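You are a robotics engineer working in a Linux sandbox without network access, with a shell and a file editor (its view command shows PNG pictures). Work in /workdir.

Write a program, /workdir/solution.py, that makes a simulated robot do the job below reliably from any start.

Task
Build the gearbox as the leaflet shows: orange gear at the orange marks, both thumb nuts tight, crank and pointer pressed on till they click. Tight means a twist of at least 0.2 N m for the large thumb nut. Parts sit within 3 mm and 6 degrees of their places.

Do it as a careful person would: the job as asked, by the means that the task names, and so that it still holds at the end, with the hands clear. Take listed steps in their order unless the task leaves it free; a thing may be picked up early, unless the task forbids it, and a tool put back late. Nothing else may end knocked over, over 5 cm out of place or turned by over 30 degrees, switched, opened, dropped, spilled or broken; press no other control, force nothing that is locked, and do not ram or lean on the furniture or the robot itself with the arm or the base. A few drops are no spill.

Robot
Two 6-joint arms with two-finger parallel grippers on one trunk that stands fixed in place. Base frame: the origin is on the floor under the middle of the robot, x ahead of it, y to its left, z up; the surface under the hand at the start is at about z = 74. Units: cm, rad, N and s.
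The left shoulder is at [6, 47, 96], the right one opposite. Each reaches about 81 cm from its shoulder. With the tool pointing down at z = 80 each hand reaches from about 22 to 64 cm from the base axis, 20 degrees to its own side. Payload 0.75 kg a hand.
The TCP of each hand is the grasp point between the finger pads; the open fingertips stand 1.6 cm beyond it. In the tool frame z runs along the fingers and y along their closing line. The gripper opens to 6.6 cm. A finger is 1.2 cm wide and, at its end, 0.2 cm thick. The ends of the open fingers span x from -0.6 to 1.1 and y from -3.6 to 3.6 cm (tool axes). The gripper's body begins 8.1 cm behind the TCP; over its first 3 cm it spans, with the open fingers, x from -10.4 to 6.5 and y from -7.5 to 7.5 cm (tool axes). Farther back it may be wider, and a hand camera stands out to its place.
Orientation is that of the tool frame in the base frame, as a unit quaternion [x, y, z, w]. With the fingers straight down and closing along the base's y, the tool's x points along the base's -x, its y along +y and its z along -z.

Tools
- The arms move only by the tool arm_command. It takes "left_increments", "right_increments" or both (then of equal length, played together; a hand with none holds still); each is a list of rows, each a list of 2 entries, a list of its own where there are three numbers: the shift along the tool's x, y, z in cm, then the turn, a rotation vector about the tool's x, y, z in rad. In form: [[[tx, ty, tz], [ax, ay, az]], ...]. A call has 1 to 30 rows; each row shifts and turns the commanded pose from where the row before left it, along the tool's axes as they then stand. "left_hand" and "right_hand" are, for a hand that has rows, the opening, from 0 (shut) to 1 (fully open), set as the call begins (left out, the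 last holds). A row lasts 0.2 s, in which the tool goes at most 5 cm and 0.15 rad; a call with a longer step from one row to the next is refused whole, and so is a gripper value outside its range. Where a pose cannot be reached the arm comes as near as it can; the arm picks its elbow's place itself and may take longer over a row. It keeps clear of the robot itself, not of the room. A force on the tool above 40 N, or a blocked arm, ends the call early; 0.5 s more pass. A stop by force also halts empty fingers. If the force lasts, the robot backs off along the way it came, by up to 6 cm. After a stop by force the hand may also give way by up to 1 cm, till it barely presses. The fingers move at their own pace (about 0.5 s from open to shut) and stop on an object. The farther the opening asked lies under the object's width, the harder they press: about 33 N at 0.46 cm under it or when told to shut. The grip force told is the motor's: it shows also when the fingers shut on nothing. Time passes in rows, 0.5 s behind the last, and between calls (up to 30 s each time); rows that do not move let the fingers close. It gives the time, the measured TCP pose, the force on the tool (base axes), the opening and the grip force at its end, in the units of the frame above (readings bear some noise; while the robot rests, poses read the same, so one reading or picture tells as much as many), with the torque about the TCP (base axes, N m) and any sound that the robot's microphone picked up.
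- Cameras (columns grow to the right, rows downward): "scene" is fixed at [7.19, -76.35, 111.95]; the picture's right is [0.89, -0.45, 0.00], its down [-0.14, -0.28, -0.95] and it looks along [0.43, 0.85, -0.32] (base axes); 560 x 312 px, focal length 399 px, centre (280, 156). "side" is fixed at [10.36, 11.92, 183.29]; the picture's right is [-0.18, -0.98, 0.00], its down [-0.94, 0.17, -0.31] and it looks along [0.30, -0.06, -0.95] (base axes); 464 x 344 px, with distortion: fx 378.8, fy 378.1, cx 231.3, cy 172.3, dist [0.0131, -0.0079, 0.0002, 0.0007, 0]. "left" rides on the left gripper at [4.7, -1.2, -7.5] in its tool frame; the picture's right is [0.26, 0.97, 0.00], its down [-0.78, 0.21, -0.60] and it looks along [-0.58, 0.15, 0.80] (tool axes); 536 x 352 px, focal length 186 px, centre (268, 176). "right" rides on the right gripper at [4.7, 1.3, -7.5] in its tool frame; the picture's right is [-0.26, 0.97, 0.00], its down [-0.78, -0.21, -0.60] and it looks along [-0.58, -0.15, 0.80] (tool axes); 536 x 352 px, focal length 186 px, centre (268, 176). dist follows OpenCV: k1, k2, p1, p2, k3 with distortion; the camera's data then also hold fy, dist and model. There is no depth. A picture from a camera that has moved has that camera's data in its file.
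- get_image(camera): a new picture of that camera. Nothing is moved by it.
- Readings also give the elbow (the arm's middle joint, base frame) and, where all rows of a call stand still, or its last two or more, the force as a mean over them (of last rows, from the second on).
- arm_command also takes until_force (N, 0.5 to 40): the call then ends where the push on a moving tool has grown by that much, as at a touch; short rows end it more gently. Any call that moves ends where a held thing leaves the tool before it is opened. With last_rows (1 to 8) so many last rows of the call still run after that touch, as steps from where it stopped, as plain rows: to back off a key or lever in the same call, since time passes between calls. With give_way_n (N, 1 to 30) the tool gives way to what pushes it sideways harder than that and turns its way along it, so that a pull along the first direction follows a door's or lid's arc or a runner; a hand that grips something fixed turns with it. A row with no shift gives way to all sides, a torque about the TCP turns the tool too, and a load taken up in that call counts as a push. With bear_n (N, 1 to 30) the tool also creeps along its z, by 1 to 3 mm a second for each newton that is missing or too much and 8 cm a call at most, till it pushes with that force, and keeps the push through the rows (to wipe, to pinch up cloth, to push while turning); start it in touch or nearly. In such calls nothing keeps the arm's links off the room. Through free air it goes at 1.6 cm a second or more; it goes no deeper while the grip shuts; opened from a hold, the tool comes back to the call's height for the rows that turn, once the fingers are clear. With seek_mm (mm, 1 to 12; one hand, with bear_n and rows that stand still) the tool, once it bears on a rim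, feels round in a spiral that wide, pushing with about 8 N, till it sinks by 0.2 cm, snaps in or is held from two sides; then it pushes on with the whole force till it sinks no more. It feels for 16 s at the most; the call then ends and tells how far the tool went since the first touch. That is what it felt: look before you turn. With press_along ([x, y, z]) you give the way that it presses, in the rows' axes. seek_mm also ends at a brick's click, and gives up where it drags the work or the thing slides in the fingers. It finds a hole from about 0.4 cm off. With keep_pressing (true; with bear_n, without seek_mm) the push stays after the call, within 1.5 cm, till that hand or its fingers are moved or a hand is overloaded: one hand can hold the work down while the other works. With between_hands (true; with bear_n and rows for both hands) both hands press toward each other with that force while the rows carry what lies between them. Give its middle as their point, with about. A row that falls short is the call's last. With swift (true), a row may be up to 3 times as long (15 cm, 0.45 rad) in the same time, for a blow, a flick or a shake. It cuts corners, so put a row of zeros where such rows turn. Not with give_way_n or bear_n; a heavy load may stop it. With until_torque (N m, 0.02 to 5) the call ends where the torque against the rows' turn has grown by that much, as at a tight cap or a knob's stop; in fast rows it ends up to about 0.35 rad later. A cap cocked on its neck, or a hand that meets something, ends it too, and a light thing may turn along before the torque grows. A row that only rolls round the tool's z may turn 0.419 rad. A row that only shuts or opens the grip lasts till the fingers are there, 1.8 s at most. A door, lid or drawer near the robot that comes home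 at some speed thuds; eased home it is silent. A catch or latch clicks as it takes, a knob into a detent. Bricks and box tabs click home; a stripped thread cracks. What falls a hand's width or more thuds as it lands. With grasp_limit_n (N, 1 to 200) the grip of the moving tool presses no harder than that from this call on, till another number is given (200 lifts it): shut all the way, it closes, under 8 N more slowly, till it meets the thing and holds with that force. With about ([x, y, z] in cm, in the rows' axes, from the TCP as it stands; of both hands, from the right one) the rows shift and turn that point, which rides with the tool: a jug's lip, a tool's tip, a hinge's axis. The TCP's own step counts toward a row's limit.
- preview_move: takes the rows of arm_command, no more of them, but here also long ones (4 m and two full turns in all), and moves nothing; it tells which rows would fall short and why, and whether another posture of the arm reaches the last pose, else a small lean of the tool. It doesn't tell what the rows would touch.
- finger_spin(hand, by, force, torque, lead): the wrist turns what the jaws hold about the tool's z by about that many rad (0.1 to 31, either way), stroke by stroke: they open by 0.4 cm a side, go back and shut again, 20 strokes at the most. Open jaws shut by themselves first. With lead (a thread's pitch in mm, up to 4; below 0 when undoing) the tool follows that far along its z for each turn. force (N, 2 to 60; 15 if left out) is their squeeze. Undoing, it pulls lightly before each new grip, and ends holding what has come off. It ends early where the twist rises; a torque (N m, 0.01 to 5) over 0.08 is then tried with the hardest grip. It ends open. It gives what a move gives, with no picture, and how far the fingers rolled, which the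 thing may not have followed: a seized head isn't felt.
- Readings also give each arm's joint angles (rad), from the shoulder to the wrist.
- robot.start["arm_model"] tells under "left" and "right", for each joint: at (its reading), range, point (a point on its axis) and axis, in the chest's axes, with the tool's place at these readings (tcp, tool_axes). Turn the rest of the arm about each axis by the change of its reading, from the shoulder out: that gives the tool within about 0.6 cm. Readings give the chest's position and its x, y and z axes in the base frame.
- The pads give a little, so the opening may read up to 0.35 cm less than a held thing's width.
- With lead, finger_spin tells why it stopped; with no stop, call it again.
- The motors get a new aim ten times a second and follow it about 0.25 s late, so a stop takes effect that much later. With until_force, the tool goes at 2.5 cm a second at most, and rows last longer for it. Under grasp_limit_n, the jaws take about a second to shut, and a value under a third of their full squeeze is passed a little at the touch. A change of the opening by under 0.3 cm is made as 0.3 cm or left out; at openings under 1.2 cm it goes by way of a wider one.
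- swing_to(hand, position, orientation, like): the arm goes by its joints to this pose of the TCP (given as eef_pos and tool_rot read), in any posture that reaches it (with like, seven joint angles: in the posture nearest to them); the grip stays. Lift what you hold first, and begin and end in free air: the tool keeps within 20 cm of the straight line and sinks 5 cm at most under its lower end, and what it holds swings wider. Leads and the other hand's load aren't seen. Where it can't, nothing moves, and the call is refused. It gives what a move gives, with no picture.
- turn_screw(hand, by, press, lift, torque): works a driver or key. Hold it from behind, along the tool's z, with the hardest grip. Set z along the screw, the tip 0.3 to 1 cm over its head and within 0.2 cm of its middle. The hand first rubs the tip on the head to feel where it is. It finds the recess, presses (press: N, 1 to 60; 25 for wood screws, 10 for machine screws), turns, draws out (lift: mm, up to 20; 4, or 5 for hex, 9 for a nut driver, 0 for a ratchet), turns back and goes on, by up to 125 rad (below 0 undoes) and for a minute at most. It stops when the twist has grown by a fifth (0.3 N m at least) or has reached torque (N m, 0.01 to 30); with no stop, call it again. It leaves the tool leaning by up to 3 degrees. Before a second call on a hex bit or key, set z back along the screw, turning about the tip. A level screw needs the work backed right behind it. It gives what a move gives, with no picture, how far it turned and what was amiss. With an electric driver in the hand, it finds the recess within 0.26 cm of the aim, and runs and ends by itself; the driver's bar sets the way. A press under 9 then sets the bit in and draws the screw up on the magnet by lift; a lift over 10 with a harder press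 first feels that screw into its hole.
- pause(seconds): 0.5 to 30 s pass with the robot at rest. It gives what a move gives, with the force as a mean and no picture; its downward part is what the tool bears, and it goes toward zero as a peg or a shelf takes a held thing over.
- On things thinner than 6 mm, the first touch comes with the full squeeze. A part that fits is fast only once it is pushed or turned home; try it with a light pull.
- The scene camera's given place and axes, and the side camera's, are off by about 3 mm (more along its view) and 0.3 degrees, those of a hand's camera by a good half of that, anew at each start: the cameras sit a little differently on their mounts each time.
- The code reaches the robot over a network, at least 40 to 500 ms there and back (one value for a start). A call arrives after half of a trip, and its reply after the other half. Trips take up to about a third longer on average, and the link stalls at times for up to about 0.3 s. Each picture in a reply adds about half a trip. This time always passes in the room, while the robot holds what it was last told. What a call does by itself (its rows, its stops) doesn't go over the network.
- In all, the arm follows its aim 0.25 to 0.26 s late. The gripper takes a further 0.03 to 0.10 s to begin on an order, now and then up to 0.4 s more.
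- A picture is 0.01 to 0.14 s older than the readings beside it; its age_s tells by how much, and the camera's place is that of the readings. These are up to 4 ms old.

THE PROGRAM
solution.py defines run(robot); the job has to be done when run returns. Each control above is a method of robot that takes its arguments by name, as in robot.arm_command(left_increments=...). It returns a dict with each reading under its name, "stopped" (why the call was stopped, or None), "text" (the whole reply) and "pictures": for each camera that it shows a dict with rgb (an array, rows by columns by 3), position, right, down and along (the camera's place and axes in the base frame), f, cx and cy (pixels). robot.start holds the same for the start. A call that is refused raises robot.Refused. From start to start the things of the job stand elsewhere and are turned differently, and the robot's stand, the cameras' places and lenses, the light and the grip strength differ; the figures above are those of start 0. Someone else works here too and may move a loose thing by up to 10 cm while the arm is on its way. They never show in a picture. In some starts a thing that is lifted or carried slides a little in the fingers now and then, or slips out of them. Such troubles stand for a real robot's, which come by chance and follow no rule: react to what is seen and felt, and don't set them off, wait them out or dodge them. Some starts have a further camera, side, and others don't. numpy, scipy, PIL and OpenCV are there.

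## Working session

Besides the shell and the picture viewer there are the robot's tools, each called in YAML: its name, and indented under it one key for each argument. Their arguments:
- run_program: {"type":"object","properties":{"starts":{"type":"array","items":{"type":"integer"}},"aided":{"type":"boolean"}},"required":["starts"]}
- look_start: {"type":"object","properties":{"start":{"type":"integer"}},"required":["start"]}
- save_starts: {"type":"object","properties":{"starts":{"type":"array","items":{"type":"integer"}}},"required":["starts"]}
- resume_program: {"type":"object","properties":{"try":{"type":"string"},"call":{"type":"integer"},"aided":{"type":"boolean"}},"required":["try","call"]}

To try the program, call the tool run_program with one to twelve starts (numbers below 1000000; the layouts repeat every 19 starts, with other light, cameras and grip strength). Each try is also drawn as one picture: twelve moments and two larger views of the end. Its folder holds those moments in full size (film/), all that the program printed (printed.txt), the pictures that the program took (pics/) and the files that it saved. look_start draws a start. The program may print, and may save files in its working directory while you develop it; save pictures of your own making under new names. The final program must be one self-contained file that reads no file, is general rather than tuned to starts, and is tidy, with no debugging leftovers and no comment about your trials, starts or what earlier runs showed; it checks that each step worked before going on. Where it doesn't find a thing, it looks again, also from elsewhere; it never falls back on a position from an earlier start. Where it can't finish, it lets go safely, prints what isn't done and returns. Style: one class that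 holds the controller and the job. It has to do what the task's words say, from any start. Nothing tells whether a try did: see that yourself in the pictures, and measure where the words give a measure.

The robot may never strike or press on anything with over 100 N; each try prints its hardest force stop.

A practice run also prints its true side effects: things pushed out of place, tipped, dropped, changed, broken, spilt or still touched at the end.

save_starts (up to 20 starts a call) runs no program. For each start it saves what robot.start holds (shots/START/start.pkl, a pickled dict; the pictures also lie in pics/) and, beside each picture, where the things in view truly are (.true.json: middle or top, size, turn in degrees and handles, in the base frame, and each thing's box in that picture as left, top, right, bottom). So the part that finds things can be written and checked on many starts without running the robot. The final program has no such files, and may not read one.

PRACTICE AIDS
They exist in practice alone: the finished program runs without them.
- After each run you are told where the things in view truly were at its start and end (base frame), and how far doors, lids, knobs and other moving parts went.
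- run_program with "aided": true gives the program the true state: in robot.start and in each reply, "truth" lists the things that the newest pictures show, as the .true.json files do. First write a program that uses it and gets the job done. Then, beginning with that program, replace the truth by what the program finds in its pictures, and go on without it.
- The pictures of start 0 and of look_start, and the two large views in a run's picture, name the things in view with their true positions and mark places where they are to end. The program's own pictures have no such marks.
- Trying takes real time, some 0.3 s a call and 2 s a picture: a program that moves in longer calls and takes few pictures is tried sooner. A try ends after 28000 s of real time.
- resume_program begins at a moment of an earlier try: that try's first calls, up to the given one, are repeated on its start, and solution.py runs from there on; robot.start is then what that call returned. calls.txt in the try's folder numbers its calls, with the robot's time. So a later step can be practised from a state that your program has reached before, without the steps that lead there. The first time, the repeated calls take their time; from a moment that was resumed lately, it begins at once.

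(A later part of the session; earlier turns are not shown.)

```bash
cd /workdir; cat src/c_core.py
```

```text
# ---------------------------------------------------------------- the controller

JOINT_OFFSET = np.array([.015, .012, .014, .04, .022, .05])
JOINT_WANDER = np.array([.002, .002, .003, .006, .005, .006])
NO_PUSH = np.zeros(3)
REGRIP = 2.5
AREA = np.array([[17, -62], [90, 82]])
GRID = np.mgrid[AREA[0, 0]:AREA[1, 0], AREA[0, 1]:AREA[1, 1], TABLE:TABLE + 1].reshape(3, -1).T
BASE_SHIFTS = np.array([frame([.4 * x, .4 * y, 0], about_z(.03 * angle)) for x, y, angle in product((0, -1, 1, -2, 2), repeat=3)])
BRIDGE_SHIFTS = np.array([frame([x, 0, 0]) for x in np.r_[0, np.arange(-3, 3.1, .3)]])
SIDES = ((.7, .3), (-.3, .3), (.2, 0), (1.1, .5))


def unseen(part, level=.4):
    """Whether the last picture should have shown a part and didn't."""
    return part.support is not None and part.support < level


def tool_for(target, held, like=None):
    """The tool pose that brings a part held so to the target; with like, the part may spin to keep the tool so."""
    if like is None:
        return target @ inverse(held)
    rot = aligning(like @ held[:3, 2], target[:3, 2]) @ like
    return frame(target[:3, 3] - rot @ held[:3, 3], rot)


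def cheapest_way(cost):
    """The cost and the (grip, place) pairs of the cheapest way from place 0 to place 1, in up to four grips."""
    reached, steps, best = np.r_[0, np.full(cost.shape[1] - 1, np.inf)], [], (np.inf, [])
    for count in range(4):
        taken = reached + cost
        put = taken.min(1)[:, None] + cost + REGRIP * (count > 0)
        steps.append((taken.argmin(1), put.argmin(0)))
        reached = put.min(0)
        if reached[1] < best[0]:
            way, place = [], 1
            for source, by in reversed(steps):
                way = [(by[place], source[by[place]]), (by[place], place)] + way
                place = source[by[place]]
            best = reached[1], way
        reached[:2] = np.inf
    return best


def apart(found, distance):
    """Those of the findings that don't lie near an earlier one."""
    return [one for k, one in enumerate(found) if all(np.linalg.norm((one.centre - other.centre)[:2]) > distance for other in found[:k])]


class Setback(Exception):
    """Something went wrong that another attempt may put right."""


class Unfinished(Exception):
    """A step could not be done."""


class GearboxBuilder:
    """Builds the gearbox with two soft arms.

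    One Kalman filter holds the poses of all parts, the errors of the joints and the mounts of the hand cameras.
    Every picture corrects it by the parts' outlines, and every move is aimed with it.
    """

    def __init__(self, robot):
        self.robot = robot
        self.cov = np.zeros((0, 0))
        self.things = []
        self.hands = [self.new_hand(name) for name in ('left', 'right')]
        self.base = self.new_part('base', base_shape())
        bearing, sleeve, nut = bearing_shape(), sleeve_shape(), nut_shape()
        self.gears = [self.new_part(f'{colour} gear', gear_shape(colour, *more)) for colour, *more in (
            ('orange', 10, 1.68, 9.3, False), ('blue', 22, 1.74, 7.7, True),
            ('yellow', 22, 2.74, 7.7, True), ('green', 22, 3.74, 9.3, False))]
        self.pointer = self.new_part('pointer', pointer_shape())
        self.crank = self.new_part('crank', crank_shape())
        self.sleeves = [self.new_part('sleeve', sleeve) for _ in STUDS]
        self.bridge = self.new_part('bridge', bridge_shape())
        self.nuts = [self.new_part('thumb nut', nut) for _ in STUDS]
        self.bearings = [self.new_part('bearing', bearing) for _ in range(8)]
        self.parts = [thing for thing in self.things if thing.shape]
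        self.leaflet = None
        self.wood, self.paper = np.zeros((2, len(GRID)))
        self.reply = robot.start
        self.clicked = False
        self.takes, self.shunned, self.doubts = [], [], []

    # ------------------------------------------------------------ what is known

    def new_thing(self, name, sigmas, **more):
        at = slice(len(self.cov), len(self.cov) + len(sigmas))
        self.cov = block_diag(self.cov, np.diag(np.square(sigmas)))
        self.things.append(Record(**{'name': name, 'at': at, 'parent': None, 'pose': None, 'shape': None, **more}))
        return self.things[-1]

    def new_part(self, name, kind):
        return self.new_thing(name, np.zeros(6), shape=kind, seat=None, support=None, last=None)

    def new_hand(self, name):
        start = self.robot.start
        shoulder = np.add(start['arm_model'][name]['point'][1], np.round(start['chest position'], 1))
        hand = self.new_thing(name, np.r_[JOINT_OFFSET, JOINT_WANDER], shoulder=shoulder, side=np.sign(shoulder[1]),
                              error=np.zeros(12), held=None, joints=None, gain=np.ones(3), bias=np.zeros(6), push=NO_PUSH, synced=False, parked=False)
        self.read(hand, start)
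        hand.command = links(shoulder, hand.joints)[0]
        picture = start['pictures'][name]
        axes = Rotation.from_matrix(np.array([picture[key] for key in ('right', 'down', 'along')]).T).as_matrix()
        hand.camera = self.new_thing('camera', [.15, .15, .2, .004, .004, .004], parent=hand,
                                     pose=inverse(hand.command) @ frame(picture['position'], axes))
        return hand

    def read(self, hand, reply):
        pose = frame(reply[f'{hand.name}_eef_pos'], Rotation.from_quat(reply[f'{hand.name}_tool_rot']).as_matrix())
        self.set_joints(hand, joints_for(hand.shoulder, pose)[0])
        hand.opening = reply[f'{hand.name}_opening']
        hand.force = np.array(reply.get(f'{hand.name}_mean force', reply[f'{hand.name}_wrist_force']))
        hand.twist = reply[f'{hand.name}_torque'][2]

    def set_joints(self, hand, joints):
        """The joints' passing errors fade as the arm moves on."""
        if hand.joints is not None:
            kept = math.exp(-np.linalg.norm(joints - hand.joints))
            at = slice(hand.at.start + 6, hand.at.stop)
            hand.error[6:] *= kept
            self.cov[at] *= kept
            self.cov[:, at] *= kept
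            self.cov[at, at] += np.diag(JOINT_WANDER ** 2 * (1 - kept ** 2))
        hand.joints = joints

    def pose_of(self, thing):
        if hasattr(thing, 'joints'):
            return links(thing.shoulder, thing.joints + thing.error[:6] + thing.error[6:])[0]
        return thing.pose if thing.parent is None else self.pose_of(thing.parent) @ thing.pose

    def jacobian(self, thing):
        """The twist of a thing about the origin for a change of each number in the filter."""
        if thing is None:
            return np.zeros((6, len(self.cov)))
        out = self.jacobian(thing.parent)
        if hasattr(thing, 'joints'):
            _, points, axes = links(thing.shoulder, thing.joints + thing.error[:6] + thing.error[6:])
            out[:, thing.at] = np.tile(np.c_[np.cross(points, axes), axes].T, 2)
        elif thing.at is not None:
            axes = np.eye(3) if thing.parent is None else self.pose_of(thing.parent)[:3, :3]
            out[:, thing.at] = lever(self.pose_of(thing)[:3, 3], axes)
        return out

    def change(self, step):
        for thing in self.things:
            part = step[thing.at]
            if hasattr(thing, 'joints'):
                thing.error += part
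            elif thing.pose is not None and part.any():
                thing.pose = frame(thing.pose[:3, 3] + part[:3], turn(part[3:]) @ thing.pose[:3, :3])

    def loosen(self, thing, sigmas, about=None):
        """Allows for a thing having shifted, and turned about a point, by about so much, in its parent's frame."""
        spread = lever(np.zeros(3) if about is None else about - thing.pose[:3, 3], np.eye(3)) * sigmas
        self.cov[thing.at, thing.at] += spread @ spread.T

    def assume(self, thing, pose, sigmas, parent=None):
        """Forgets what was known of a thing and takes it to be at a pose in its parent's frame."""
        thing.pose, thing.parent = pose, parent
        self.cov[thing.at] = self.cov[:, thing.at] = 0
        self.loosen(thing, sigmas)

    def attach(self, thing, parent, sigmas):
        """From now on the thing rides with this parent."""
        pose = self.pose_of(thing)
        carrier = np.eye(4) if parent is None else self.pose_of(parent)
        rows = np.linalg.solve(lever(pose[:3, 3], carrier[:3, :3]), self.jacobian(thing) - self.jacobian(parent))
        self.cov[thing.at] = rows @ self.cov
        self.cov[:, thing.at] = self.cov @ rows.T
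        thing.pose, thing.parent = inverse(carrier) @ pose, parent
        self.loosen(thing, sigmas)

    def pin(self, thing, other, pose, sigmas, axes):
        """Takes as measured that a thing stands to another as it would at this pose; the sigmas are in the given axes."""
        now = self.pose_of(thing)
        rows = np.linalg.solve(lever(now[:3, 3], axes), self.jacobian(thing) - self.jacobian(other))
        miss = np.r_[(pose - now)[:3, 3] @ axes, turn_vector(pose[:3, :3] @ now[:3, :3].T) @ axes]
        gain = self.cov @ rows.T @ np.linalg.inv(rows @ self.cov @ rows.T + np.diag(np.square(sigmas)))
        self.change(gain @ miss)
        self.cov -= gain @ rows @ self.cov

    # ------------------------------------------------------------ seeing

    def photograph(self, hand):
        picture = self.robot.get_image(camera=hand.name)['pictures'][hand.name]
        rgb = picture['rgb'][:int(picture['cy'] + .4 * picture['f'])]
        gain = wood_gain(rgb)
        if gain is not None:
            hand.gain = gain
        view = Record(hand=hand, joints=hand.joints, camera=self.pose_of(hand.camera), rgb=(rgb * hand.gain).astype(np.float32),
                      f=picture['f'], centre=np.array([picture['cx'], picture['cy']]) - .5)
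        view.maps = colour_maps(view.rgb)
        view.masks = colour_masks(view)
        covered = np.zeros(rgb.shape[:2], np.uint8)
        for part in finger(-1, hand.opening) + finger(1, hand.opening):
            fill(covered, hull(view, apply(inverse(hand.camera.pose), part.points))[1])
        view.free = 255 - cv2.dilate(covered, np.ones((7, 7), np.uint8))
        return view

    def in_view(self, view, farthest=45.):
        to_camera = inverse(view.camera)
        found = []
        for part in self.parts:
            if part.pose is not None:
                centre = apply(to_camera @ self.pose_of(part), part.shape.centre)
                if -part.shape.radius < centre[2] and np.linalg.norm(centre) < farthest + part.shape.radius:
                    pixels = project(view, apply(to_camera @ self.pose_of(part), part.shape.points))
                    if (pixels.max(0) > 0).all() and (pixels.min(0) < view.free.shape[::-1]).all():
                        found.append(part)
        return found

    def visible_outline(self, view, thing, others):
        """A thing's outline, but for what other parts hide and what is dark before the dark base."""
        camera, pose = self.pose_of(view.hand.camera), self.pose_of(thing)
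        samples = outline(view, thing.shape.edges, inverse(camera) @ pose)
        points, eye = apply(pose, samples.points), camera[:3, 3]
        rays = (points - eye) / np.linalg.norm(points - eye, axis=1)[:, None]
        keep = np.ones(len(points), bool)
        for other in others:
            to_other = inverse(self.pose_of(other))
            toward = apply(inverse(to_other), other.shape.centre) - eye
            near = toward @ toward - (rays @ toward) ** 2 < (other.shape.radius + .3) ** 2
            solids = [part for part in other.shape.bulk if other is not thing or part.colour is None]
            if near.any() and (other is not thing or thing is self.base):
                keep[near] &= ~hidden(solids, apply(to_other, eye), apply(to_other, points[near]), .12)
            if other is self.base and thing is not self.base:
                keep &= ~(np.isin(samples.colours, ('dark', 'slate')) & hidden(solids[:1], apply(to_other, eye), apply(to_other, points + 40 * rays), .3))
        return select(samples, keep)

    def match_teeth(self, view, gear):
        """Spins a gear's model so that its teeth lie where the picture has them."""
        teeth = gear.shape.teeth
        angles = np.arange(8 * teeth.count) * np.pi / (4 * teeth.count)
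        points = np.c_[ring(teeth.radius, count=len(angles)), np.full(len(angles), teeth.level)]
        pixels = project(view, apply(inverse(self.pose_of(view.hand.camera)) @ self.pose_of(gear), points))[None]
        free = (pick(view.free, pixels)[0] > 200) & (pixels[0] > 0).all(1)
        level = pick(view.maps[gear.shape.colour], pixels)[0]
        level = (level - sum(np.roll(level, k) for k in range(-4, 4)) / 8) * free
        wave = level @ np.exp(1j * teeth.count * angles)
        if abs(wave) > 2:
            gear.pose = spun(gear.pose, np.angle(wave) / teeth.count)
            axis = gear.pose[:3, 2]
            self.cov[gear.at, gear.at][3:, 3:] += np.outer(axis, axis) * (.5 / teeth.count) ** 2

    def edge_rows(self, view, thing, samples, share, farthest=24):
        """How far the picture's edges lie from a thing's outline, and how a twist of the thing moves that."""
        camera = self.pose_of(view.hand.camera)
        points = apply(self.pose_of(thing), samples.points)
        seen = apply(inverse(camera), points)
        slope = np.c_[samples.normals, -(samples.normals * seen[:, :2]).sum(1) / seen[:, 2]]
        slope = view.f / seen[:, 2:] * slope @ camera[:3, :3].T
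        rows = np.c_[slope, np.cross(points, slope)]
        relative = self.jacobian(thing) - self.jacobian(view.hand.camera)
        spread = np.sqrt(np.maximum(((rows @ (relative @ self.cov @ relative.T)) * rows).sum(1), 0))
        reach = int(max(3, share * min(2.5 * np.percentile(spread, 80), farthest)))
        found, clear = find_edges(view, project(view, seen), samples.normals, samples.colours, reach)
        return Record(rows=rows, relative=relative, found=found, clear=clear > .14, sigmas=samples.sigmas, reach=reach)

    def correct(self, view, things, farthest=24, least=.4, start=0.):
        """Fits the things' outlines to the picture, from a first step of the filter on.

        Each thing's support tells how much of its outline was found; with less than the least its fit doesn't count.
        """
        others, total, samples, gain = self.in_view(view), np.zeros(len(self.cov)) + start, {}, None
        self.change(total)
        for thing in things:
            thing.support = None
        for stage, share in enumerate((1, .5, .25, .1, 0)):
            fits = []
            for thing in things:
                if stage in (0, 2):
                    if thing.shape.teeth:
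                        self.match_teeth(view, thing)
                    samples[id(thing)] = self.visible_outline(view, thing, others)
                if len(samples[id(thing)].points) >= (40 if thing is self.base else 14):
                    fit = self.edge_rows(view, thing, samples[id(thing)], share, farthest)
                    if stage >= 3:
                        thing.support = np.mean(fit.clear & (np.abs(fit.found) < 1.2 + .3 * fit.sigmas))
                    if stage < 3 or thing.support > least:
                        fits.append(fit)
            step, gain = self.solve(fits, total)
            self.change(step)
            total += step
        if gain is not None:
            self.cov -= gain @ self.cov
            self.cov = (self.cov + self.cov.T) / 2
        view.camera = self.pose_of(view.hand.camera)

    def solve(self, fits, total):
        """One robust step of the filter, given how far it has gone from its prior, and the filter's gain."""
        if not fits:
            return -total, None
        relative = np.vstack([fit.relative for fit in fits])
        spread = self.cov @ relative.T
        step = np.zeros(len(total))
        for _ in range(3):
            weights, pulls = [], []
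            for fit in fits:
                scale = fit.sigmas * max(.6, fit.reach / 4)
                miss = (fit.found - fit.rows @ (fit.relative @ step)) / scale
                weight = fit.clear / scale ** 2 / (1 + miss ** 2) / max(1, len(scale) / 30)
                swell = fit.rows.T @ weight / (weight.sum() + 1 / .25 ** 2)
                weights.append(fit.rows.T @ (fit.rows * weight[:, None]) - np.outer(swell, fit.rows.T @ weight))
                pulls.append(fit.rows.T @ (weight * fit.found) - swell * (weight @ fit.found))
            weight = block_diag(*weights)
            blend = spread @ np.linalg.inv(np.eye(len(weight)) + weight @ relative @ spread)
            step = blend @ (np.concatenate(pulls) + weight @ relative @ total) - total
        return step, blend @ weight @ relative

    def fit_mount(self, hand):
        """Finds how the camera sits on the hand, from the fingertips against the brighter of two backgrounds."""
        view = self.photograph(hand)
        first = self.robot.start['pictures'][hand.name]['rgb'][:len(view.rgb)]
        view.rgb = np.maximum(view.rgb, first * hand.gain).astype(np.float32)
        view.maps, view.free = colour_maps(view.rgb), np.full_like(view.free, 255)
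        tips, total = Record(parent=hand, pose=np.eye(4), at=None), np.zeros(len(self.cov))
        for share in (1.3, .7, .4, .2, 0):
            samples = outline(view, [finger(side, hand.opening)[0] for side in (-1, 1)], inverse(hand.camera.pose))
            step, gain = self.solve([self.edge_rows(view, tips, select(samples, samples.points[:, 2] > -.8), share)], total)
            self.change(step)
            total += step
        self.cov -= gain @ self.cov

    def refit(self, view, part, poses, margin=0.):
        """Starts the fit of a part's outline from the likeliest of some poses. True if that beats the first by a margin."""
        others, scores = self.in_view(view), []
        for part.pose in poses:
            scores.append(outline_match(view, self.visible_outline(view, part, others), inverse(view.camera) @ self.pose_of(part), 7))
        best = np.argmax(scores) if max(scores) > scores[0] + margin else 0
        part.pose = poses[best]
        return best > 0

    def likeliest_step(self, view, thing):
        """Of many steps that the filter allows, the one that brings a thing's outline nearest to the picture's edges."""
        samples, pose = self.visible_outline(view, thing, [thing]), self.pose_of(thing)
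        steps = np.random.default_rng(0).multivariate_normal(np.zeros(len(self.cov)), self.cov, 800, check_valid='ignore')
        steps *= np.linspace(0, 2, len(steps))[:, None] ** .5
        twists = steps @ (self.jacobian(thing) - self.jacobian(view.hand.camera)).T
        return steps[np.argmax([outline_match(view, samples, inverse(view.camera) @ frame(twist[:3], turn(twist[3:])) @ pose, 10)
                                for twist in twists])]

    def look(self, hand):
        """Corrects the filter by a new picture.

        The base is sought widely while the arm's errors are little known, and so are it and the bridge where they fit badly.
        """
        view = self.photograph(hand)
        self.cov[hand.at, hand.at][6:, 6:] += np.diag(np.square(.25 * JOINT_WANDER))
        for part in self.parts:
            part.support = None
        if np.trace(self.cov[hand.at, hand.at][:6, :6]) > .023 ** 2:
            self.correct(view, self.in_view(view, 32.), 12, .72, self.likeliest_step(view, self.base))
            return view
        self.correct(view, self.in_view(view, 32.))
        for part, level, shifts, sigmas in ((self.base, .45, BASE_SHIFTS, [.2, .2, 0, 0, 0, .02]),
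                                            (self.bridge, .7, BRIDGE_SHIFTS, [.2, .2, .2, 0, 0, .02])):
            if part.seat is None and unseen(part, level) and self.refit(view, part, part.pose @ shifts, .1):
                self.loosen(part, sigmas)
                self.correct(view, self.in_view(view, 32.))
        return view
```

```bash
cd /workdir; cat src/g_hand.py src/b_shapes.py
```

```text
    # ------------------------------------------------------------ handling

    def dropped(self, hand):
        part, hand.held = hand.held, None
        self.lose(part)
        raise Setback(f'the {part.name} slipped out of the fingers')

    def may_slide(self, hand, amount=1.):
        """Allows for the held part having slid and swivelled between the fingertips."""
        self.loosen(hand.held, amount * np.array([.06, .02, .06, .008, .035, .015]), FINGERTIP - .5 * UP)

    def may_have_moved(self, amount=1.):
        """Allows for the base having been pushed along the table."""
        self.loosen(self.base, amount * np.array([.1, .1, 0, 0, 0, .01]))

    def check_hold(self, hand, amount=1.):
        """Looks at the held part, and finds it anew if it has slid or swivelled far between the fingertips."""
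        part = hand.held
        if hand.opening < .4:
            self.dropped(hand)
        self.may_slide(hand, amount)
        view = self.look(hand)
        if unseen(part, .6):
            pose, support, down = part.pose, part.support, -self.pose_of(hand)[2, :3] * [1, 0, 1]
            self.refit(view, part, [shifted(turned(part.pose, [0, angle, 0], FINGERTIP - .5 * UP), slide * down)
                                    for slide in (0, .3, -.3) for angle in np.r_[0, np.arange(-.8, .81, .16 / part.shape.radius ** .5)]])
            self.may_slide(hand, 2.)
            self.correct(view, [part], 10)
            if unseen(part, min(.7, support + .3)):
                part.pose, part.support = pose, support
        return view

    def arrived(self, hand, goal, point, tolerance):
        """Whether a point that rides on the tool is within a tolerance (x, y, z) of where goal() has it."""
        return np.linalg.norm((apply(goal(), point) - apply(self.pose_of(hand), point)) / tolerance) < 1

    def steer(self, hand, goal, point, tolerance, tries=4, looks=True):
        for _ in range(tries):
            self.move(hand, goal(), 4., free=True)
            if looks:
                self.check_hold(hand, .3) if hand.held else self.look(hand)
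            if self.arrived(hand, goal, point, tolerance):
                return

    def grasp_pose(self, part, plan):
        like = plan.take[:3, :3] if part.shape.symmetry == 0 else None
        poses = [tool_for(pose, inverse(plan.grip.frame), like) for pose in self.alike(part, self.pose_of(part))[:2]]
        return max(poses[:max(1, part.shape.symmetry)], key=lambda pose: np.trace(pose[:3, :3].T @ plan.take[:3, :3]))

    def expect(self, hand, part):
        self.look(hand)
        self.confirm(part)

    def confirm(self, part):
        """Gives up a part that the last picture didn't show where it was, and those of its kind that went with it."""
        if unseen(part) and not (part.shape.colour == 'dark' and part.parent is self.base):
            for other in self.parts:
                if other.shape is part.shape and other.seat is None and unseen(other):
                    self.lose(other)
            raise Setback(f'the {part.name} is not where it was')

    def shut_on(self, hand, part, grip):
        self.set_jaws(hand, 0)
        if not grip.least - .6 < hand.opening < grip.width + .3:
            self.set_jaws(hand, min(WIDEST, max(grip.width, hand.opening) + 1.1))
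            self.rise(hand, 3.)
            self.lose(part)
            raise Setback(f'the fingers missed the {part.name}')

    def grasp(self, part, plan):
        hand, width = plan.hand, plan.grip.width
        above = lambda height: lambda: shifted(self.grasp_pose(part, plan), height * UP)
        self.takes.append(plan.take[:3, :3])
        self.travel(hand, above(5)(), min(WIDEST, width + (2. if part.shape.teeth else 1.1)))
        self.loosen(part, [.2, .2, .05, .02, .02, .02])
        self.expect(hand, part)
        self.steer(hand, above(2 if part.shape.teeth else 1.3), FINGERTIP, [.25, .25, .5])
        self.steer(hand, above(0), FINGERTIP, [.13, .13, .09], looks=False)
        self.expect(hand, part)
        if not self.arrived(hand, above(0), FINGERTIP, [.17, .17, .12]):
            self.steer(hand, above(0), FINGERTIP, [.13, .13, .09], looks=False)
        if not self.arrived(hand, above(0), FINGERTIP, [.6, .6, .45]):
            raise Setback(f'the fingers did not get to the {part.name}')
        self.shut_on(hand, part, plan.grip)
        self.vacate(part)
        hand.held, part.seat = part, None
        self.attach(part, hand, [.04, .12, .04, .015, .02, .02])
        part.pose = turned(part.pose, np.cross([0, 1, 0], part.pose[:3, 2]) * part.pose[1, 2], FINGERTIP)

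    def take(self, part, plan):
        self.grasp(part, plan)
        hand, start = plan.hand, self.pose_of(plan.hand)
        self.rise(hand, 2.5, 3.)
        if self.pose_of(hand)[2, 3] < start[2, 3] + 1.2:
            self.move(hand, start)
            self.let_go(Record(hand=hand, part=part, parent=None), [.1, .1, .1, .04, .04, .04])
            self.may_have_moved(2.)
            raise Setback(f'the {part.name} is stuck')
        self.check_hold(hand)

    def aim_at(self, hand, targets, parent=None):
        """Chooses among the targets, which ride with a parent, and returns how the held part is to be put there."""
        target = self.plan_put(hand, targets)
        if target is None:
            return None
        return Record(hand=hand, part=hand.held, parent=parent, like=(target @ inverse(hand.held.pose))[:3, :3],
                      seat=target if parent is None else inverse(self.pose_of(parent)) @ target)

    def seat_of(self, put):
        return put.seat if put.parent is None else self.pose_of(put.parent) @ put.seat

    def carrying_pose(self, put, height, aside=np.zeros(3)):
        target = shifted(self.seat_of(put), height * UP + aside)
        return tool_for(target, put.part.pose, put.like if put.part.shape.symmetry == 0 else None)

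    def height(self, put):
        return (self.pose_of(put.part) - self.seat_of(put))[2, 3]

    def carry(self, put, height, aside=np.zeros(3)):
        for _ in range(2):
            self.travel(put.hand, self.carrying_pose(put, height, aside))
            self.may_have_moved()
            self.check_hold(put.hand)
            if put.parent is None or not self.base_moved(put.hand):
                return
        self.travel(put.hand, self.carrying_pose(put, height, aside))

    def hover(self, put, height, tolerance=.08, tries=4, aside=lambda: np.zeros(3)):
        goal = lambda: self.carrying_pose(put, height, aside())
        self.steer(put.hand, goal, put.part.pose[:3, 3], [tolerance, tolerance, .2], tries)

    def work(self, put, aim, twist, wiggle, force=2., turns=2):
        """Twists the hand and what it holds to and fro and leads them round a small circle, under a push."""
        hand, count = put.hand, 8 * turns
        start = shifted(aim, UP * ((self.pose_of(hand) - aim)[2, 3] - .04))
        middle, poses = apply(start, hand.held.pose[:3, 3] if hand.held else FINGERTIP), []
        for row in range(1, count + 2):
            phase, size = min(row, count) * np.pi / 4, wiggle * min(1, row / 4, max(0, count - row) / 3)
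            poses.append(shifted(turned(start, twist * math.sin(phase) * UP, middle), size * np.array([math.cos(phase), math.sin(phase), 0])))
        path = joints_for(hand.shoulder, np.array(poses), STRETCH + .6)[0]
        hand.push = -force * UP
        return self.follow(hand, path, push=hand.push)

    def lower(self, put, height, stride=.3, twist=0., wiggle=0., tries=3, aside=np.zeros(3)):
        """Lowers the held part to a height over its seat, working it loose where it sticks. False if it stays stuck."""
        aim, level, stalls = self.carrying_pose(put, 0, aside), self.height(put), []
        while True:
            level = max(height, level - stride)
            self.move(put.hand, shifted(aim, level * UP), max(1.5, 2 * stride))
            lag = self.height(put) - level
            if lag > .2 or lag > .1 and put.hand.force[2] > 4:
                if len(stalls) == tries or len(stalls) > 1 and stalls[-2] < min(.45, self.height(put) + .08):
                    return False
                stalls.append(self.height(put))
                self.work(put, aim, twist, wiggle * len(stalls))
                level = self.height(put)
            elif level == height:
                return True

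    def press(self, put, height, most, wiggle=0., force=4.):
        """Pushes the held part straight down to a height over its seat or to a click, as hard as it takes up to the most."""
        hand, rot, stuck, drift = put.hand, self.pose_of(put.hand)[:3, :3], 0, np.zeros(3)
        for _ in range(24):
            before = self.height(put)
            level = max(height - .08, before - .3)
            aim = frame(self.seat_of(put)[:3, 3] + level * UP + drift - rot @ put.part.pose[:3, 3], rot)
            if not self.move(hand, aim, 2., push=-force * UP):
                return
            if wiggle and before - self.height(put) < .1 and not self.work(put, aim, 0, wiggle, force, 1):
                return
            sunk = before - self.height(put)
            if not hand.held:
                self.loosen(put.part, [.04, .04, .02, .01, .01, .01])
                self.may_have_moved(.2)
                self.look(hand)
                if unseen(put.part, .3):
                    return
            if self.height(put) > .35:
                drift = np.clip(drift + (self.seat_of(put) - self.pose_of(put.part))[:3, 3] * [.5, .5, 0], -.35, .35)
            stuck = stuck + 1 if sunk < .05 and force >= most else 0
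            if self.height(put) < height + .17 * (sunk < .05 and force > 18) or stuck > 1 or self.clicked:
                return
            force = np.clip(force + (3.5 if sunk < .05 else np.clip((before - sunk - level) / self.give(hand), -8, 3.5)), 3, most)

    def touching(self, plan, place, height=0.):
        """The tool pose with the lowest corners of the fingertips at a height over a place."""
        corner = FINGERTIP + [np.clip(-3.5 * plan.like[2, 0], -TIP_HALF, TIP_HALF), 0, 0]
        return frame(place + height * UP - plan.like @ corner, plan.like)

    def reach_over(self, put, plan, place, opening):
        """Brings the fingertips over a place on a part."""
        put.hand = plan.hand
        goal, now = self.touching(plan, place, 1.), self.pose_of(plan.hand)
        if plan.hand.synced and np.linalg.norm(goal[:3, 3] - now[:3, 3]) < 3 and np.abs(goal - now)[:3, :3].max() < .3:
            self.move(plan.hand, goal, opening=opening)
        else:
            self.travel(plan.hand, goal, opening)
        self.expect(plan.hand, put.part)

    def touch(self, plan, place):
        """Sets the fingertips on a place, and returns the tool's pose for that."""
        self.steer(plan.hand, lambda: self.touching(plan, place(), .3), FINGERTIP, [.11, .11, .3], 3)
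        aim = self.touching(plan, place())
        self.move(plan.hand, aim, 2., push=-2 * UP)
        return aim

    def tamp(self, plan, place, forces, wiggle=0.):
        """Presses with the fingertips on a place, with one force after the other until something clicks."""
        hand, aim = plan.hand, self.touch(plan, place)
        for force in forces:
            if not self.lean(hand, -force * UP) or not self.work(plan, aim, 0, wiggle, force, 1) or self.clicked:
                break
        self.lean(hand, NO_PUSH)
        self.rise(hand, .5)
        self.may_have_moved(.5)

    def let_go(self, put, sigmas, about=None):
        hand = put.hand
        self.attach(put.part, put.parent, np.zeros(6))
        self.loosen(put.part, sigmas, about)
        hand.held = None
        if hand.push[2] < -4:
            self.lean(hand, -3 * UP, 3)
        self.set_jaws(hand, min(WIDEST, hand.opening + 1.))

    def set_down(self, hand, targets=()):
        """Sets the held part down on the bare table, at one of the targets if that can be done."""
        tried = []

        def aim(places):
            places = [place for place in places if all(np.linalg.norm((place - other)[:2, 3]) > 7 for other in tried)]
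            return self.aim_at(hand, shifted_all(places, .1)) if places else None

        for _ in range(3):
            put = aim(targets) or aim([place for alike in self.stopovers(hand.held) for place in alike])
            if put is None:
                break
            self.carry(put, 2.)
            self.hover(put, .6, .3, 2)
            if self.height(put) < 1.3:
                self.lower(put, -.5, .25, tries=0)
                self.let_go(put, [.1, .1, .1, .04, .04, .04])
                self.rise(hand, 4.)
                return
            tried.append(put.seat)
        raise Unfinished(f'there is no place to set the {hand.held.name} down')

    def rearrange(self, part, turn_over=False):
        """Moves a part that no fitting grip can get at to the open table; one that lies the wrong way up is left to topple."""
        tumble = self.plan_tumble(part) if turn_over or tilt_of(self.pose_of(part)) > 1 else None
        plan, rot = tumble or self.plan_fetch(part), self.pose_of(part)[:3, :3]
        if plan is None:
            raise Unfinished(f'the {part.name} cannot be taken as it lies')
        self.take(part, plan)
        if tumble:
            rot = leaning(0, .88 if plan.grip.tilt <= 0 else -.7) @ part.pose[:3, :3]
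        places = self.free_places(part, [about_z(heading) @ rot for heading in ROUND[::3]])
        easy = [pose for pose in places if 27 < np.linalg.norm(pose[:2, 3] - plan.hand.shoulder[:2]) < 46 and abs(pose[1, 3]) > 20]
        later = self.obstacles_later(part)
        self.set_down(plan.hand, [pose for pose in easy if tumble or self.handy(part, pose, later, 2.5)] or easy or places)
        self.lose(part)


# ---------------------------------------------------------------- the gripper and the parts

WIDEST = 6.6
TIP_HALF = .49
DECK = 2.15
POCKETS = (-6., -2., 2., 6.)
STUDS = (-10.2, 10.2)
STUD_TOP = 9.9
THREAD = .125 / (2 * np.pi)
TIGHT = .2
ROUND = np.radians(np.arange(0, 360, 10))
LEAFLET, LEAFLET_LEAN = (42., 29.7), .42
TILTS = np.radians([0, 8, 15, 22, 29, 36, 42, 47, 52])
ANY_TILTS = np.r_[TILTS, np.radians([60, 70, 80, 95, 110, -25, -45, -60, -75, -95])]


def finger(side, opening):
    """The solids of a finger: its tapering end, its bow and its root."""
    def section(left, right, inner, outer, z):
        return rectangle(left, right, side * (opening / 2 + inner), side * (opening / 2 + outer)), z
    return [solid('dark', section(-.13, .85, 0, .19, 1.61), section(-2.2, 2.12, .54, 2.73, -4.5)),
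            solid('dark', section(-2.2, 2.4, .1, 2.7, -4.5), section(-2.2, 3.2, .1, 2.9, -5.5),
                  section(-2.2, 2.6, .1, 3., -6.5)),
            solid('dark', section(-2.2, 2.6, .1, 3., -6.3), section(-2.2, 2.2, .1, 4.2, -8.1))]


HAND_BODY = [prism(None, rectangle(-3.5, 3.5, -7.5, 7.5), -12., -8.1),
             prism(None, rectangle(-10.4, -3, -2.6, 2.6), -14., -8.1),
             prism(None, rectangle(2.9, 6.5, -3.1, 3.1), -11., -6.5),
             cylinder(None, 4.2, -22., -12., count=8)]
HAND_CORNERS = np.vstack([part.points for part in HAND_BODY])
TRUNK = (12., 19.5)


def grips(points, width, headings=(0.,), tilts=TILTS, cost=0., axes=np.eye(3)):
    """Tool frames in a part's frame, with the lowest corner of the fingertips at the level of a point.

    The points, headings and tilts are in the given axes (rows), of which the third is up.
    """
    found = []
    for point in points:
        for heading in headings:
            for tilt in tilts:
                rot = leaning(heading, tilt)
                along = np.clip(tilt, -.33, .33)
                place = point + UP * (TIP_HALF - abs(along)) * abs(math.sin(tilt)) - rot @ (FINGERTIP + [along, 0, 0])
                found.append(Record(frame=frame(rot=np.transpose(axes)) @ frame(place, rot), width=width, least=width, tilt=tilt, cost=cost))
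    return found


def shape(colour, edges, bulk, holds=(), rests=(), symmetry=0, teeth=None, stable=(0,), looks=None, level=.2, tumbles=()):
    """A kind of part.

    Symmetry counts its like positions about z (0: round). Rests are ways it can lie, stable those it is set down in.
    Holds are grips to fit it with, tumbles grips to turn it over with.
    """
    points = np.vstack([part.points for part in bulk])
    centre = (points.min(0) + points.max(0)) / 2
    rests = [aligning(np.array(down) / np.linalg.norm(down), -UP) for down in [-UP, *rests]]
    return Record(colour=colour, edges=edges, bulk=bulk, grips=holds, tumbles=tumbles, symmetry=symmetry, teeth=teeth,
                  rests=rests, stable=[rests[k] for k in stable], level=TABLE + level,
                  looks=looks or [part for part in edges if part.shows], points=points, cloud=cloud(bulk, .8),
                  centre=centre, radius=np.linalg.norm(points - centre, axis=1).max())


def gear_shape(colour, count, low, height, pinion):
    pitch, high = count / 8, low + .78
    core = [cylinder(colour, .472, 0, height, chamfer=.09, count=16), cylinder(colour, .736, 1.6, 5.95, count=16)]
    if pinion:
        core.append(cylinder(colour, 1.45, high, high + 1.05, count=16, sigma=np.inf))
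    tooth = np.array([(pitch + r, side * w) for r, w in ((-.4, .18), (0, .13), (.22, .06)) for side in (-1, 1)])
    teeth = [prism(colour, tooth @ about_z(2 * np.pi * k / count)[:2, :2], low, high) for k in range(count)]
    lying = [(low + .1, 0, -pitch + .2), (height - high, 0, pitch - .2)]
    return shape(colour, core + [cylinder(colour, pitch - .31, low, high)] + teeth,
                 core + [cylinder(colour, pitch + .1, low, high, count=16)],
                 grips([(0, 0, height - 1.4)], .95, tilts=ANY_TILTS), lying, stable=[2 if count < 12 else 1],
                 teeth=Record(count=count, radius=pitch + .05, level=(low + high) / 2),
                 looks=core + [cylinder(colour, pitch + .03, low, high, count=16)])


def base_shape():
    block = solid('dark', (rounded(11.7, 4.18, .4), DECK), (rounded(11.75, 4.26, .4), .45), sigma=(1, 4))
    marks = [solid('dark', (rectangle(-11.22, -7.8, side * 1.98, side * 3.66), DECK), sign=-1, shows='orange')
             for side in (-1, 1)]
    studs = [cylinder(None, .42, DECK, STUD_TOP, (x, 0), count=8) for x in STUDS]
    return shape('dark', [block] + marks, [prism('dark', rectangle(-11.7, 11.7, -4.2, 4.2), .1, DECK)] + studs, symmetry=1, level=.1)


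def bearing_shape():
    seal = [solid('seal', (ring(1.13), .8)), solid('seal', (ring(.67), .8), sign=-1)]
    return shape('seal', seal, [cylinder(None, 1.3, 0, .8, count=12)], grips([(0, 0, .5)], 2.6), level=.7)


def sleeve_shape():
    body = [cylinder('slate', .79, 0, 5, chamfer=.05, shows='dark')]
    return shape('dark', body, [cylinder('dark', .79, 0, 5, count=12)], grips([(0, 0, 3.3)], 1.6, tilts=ANY_TILTS), [(1, 0, 0)])


def bridge_shape():
    holes = [(ring(1.33, (x, 0)), 1.) for x in POCKETS] + [(ring(.44, (x, 0)), 1.) for x in STUDS]
    edges = [solid('white', (rounded(11.62, 1.81, .43), 1.))] + [solid('white', hole, sign=-1, sigma=2) for hole in holes]
    return shape('white', edges, [prism('white', rectangle(-11.6, 11.6, -1.8, 1.8), 0, 1)],
                 grips([(0, 0, .1)], 3.6, tilts=TILTS[:7]) + grips([(-4, 0, .1), (4, 0, .1)], 3.6, tilts=TILTS[:6], cost=3),
                 symmetry=2, level=1.1)


def nut_shape():
    body = cylinder('blue', 1.31, 0, 1.3, chamfer=.08, sigma=1.5)
    tumbles = [Record(frame=frame([0, 0, .75], leaning(0, tilt)) @ frame(.35 * UP - FINGERTIP), width=2.65, least=2.65, tilt=tilt, cost=cost)
               for tilt, cost in ((-1.57, 0), (-1.3, 1), (1.57, 6), (-1., 8), (-.7, 10))]
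    return shape('blue', [body, solid('blue', (ring(.55), 1.3), sign=-1)], [cylinder('blue', 1.31, 0, 1.3, count=12)],
                 grips([(0, 0, .3)], 2.65, tilts=TILTS[:6]), [(1, 0, 0)], stable=(0, 1), tumbles=tumbles)


def crank_shape():
    arm = np.vstack([ring(.7, count=16), ring(.66, (2.41, 0), 16)])
    parts = [cylinder('orange', .94, 0, 1.59, chamfer=.05), prism('orange', arm, 1.15, 1.57),
             cylinder('dark', .61, 1.57, 3.73, (2.41, 0), chamfer=.06)]
    sides = [(0, side, .11) for side in (-1, 1)]
    holds = grips([(0, 0, .4)], 1.9, (0, np.pi), TILTS[:6])
    holds += grips([(1.06, 0, .8)], 4.05, (np.pi / 2, -np.pi / 2), np.r_[TILTS, np.radians([58, 65, 78, 90, -45, -52, -58, -65, -78, -90])])
    return shape('orange', parts, parts, holds, sides + [(1.15, 0, -2.15), (-2.13, 0, 2.7)], symmetry=1, stable=(1, 2))


def pointer_shape():
    parts = [cylinder('red', .937, 0, 1.58, chamfer=.04), prism('red', np.vstack([ring(.937), [2.57, 0]]), 1.2, 1.58)]
    holds = grips([(0, 0, .45)], 1.9, np.radians([0, 20, -20, 180, 160, 200]))
    flanks = [np.array([math.cos(1.2), side * math.sin(1.2), 0]) for side in (1, -1)]
    tumbles = grips([(0, 0, -.8)], 1.9, ROUND[::3], (-.35, .5), axes=DOWN)
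    for down in flanks:
        axes = [UP, np.cross(UP, down), -down]
        tumbles += grips([(.3, 0, -.35)], 1.9, [0], (-.3, -.15), axes=axes) + grips([(.3, 0, -.35)], 1.9, [np.pi], [.25], 1., axes)
    return shape('red', parts, parts, holds, [UP, (1.2, 0, -1.63), *flanks], symmetry=1, tumbles=tumbles)
```

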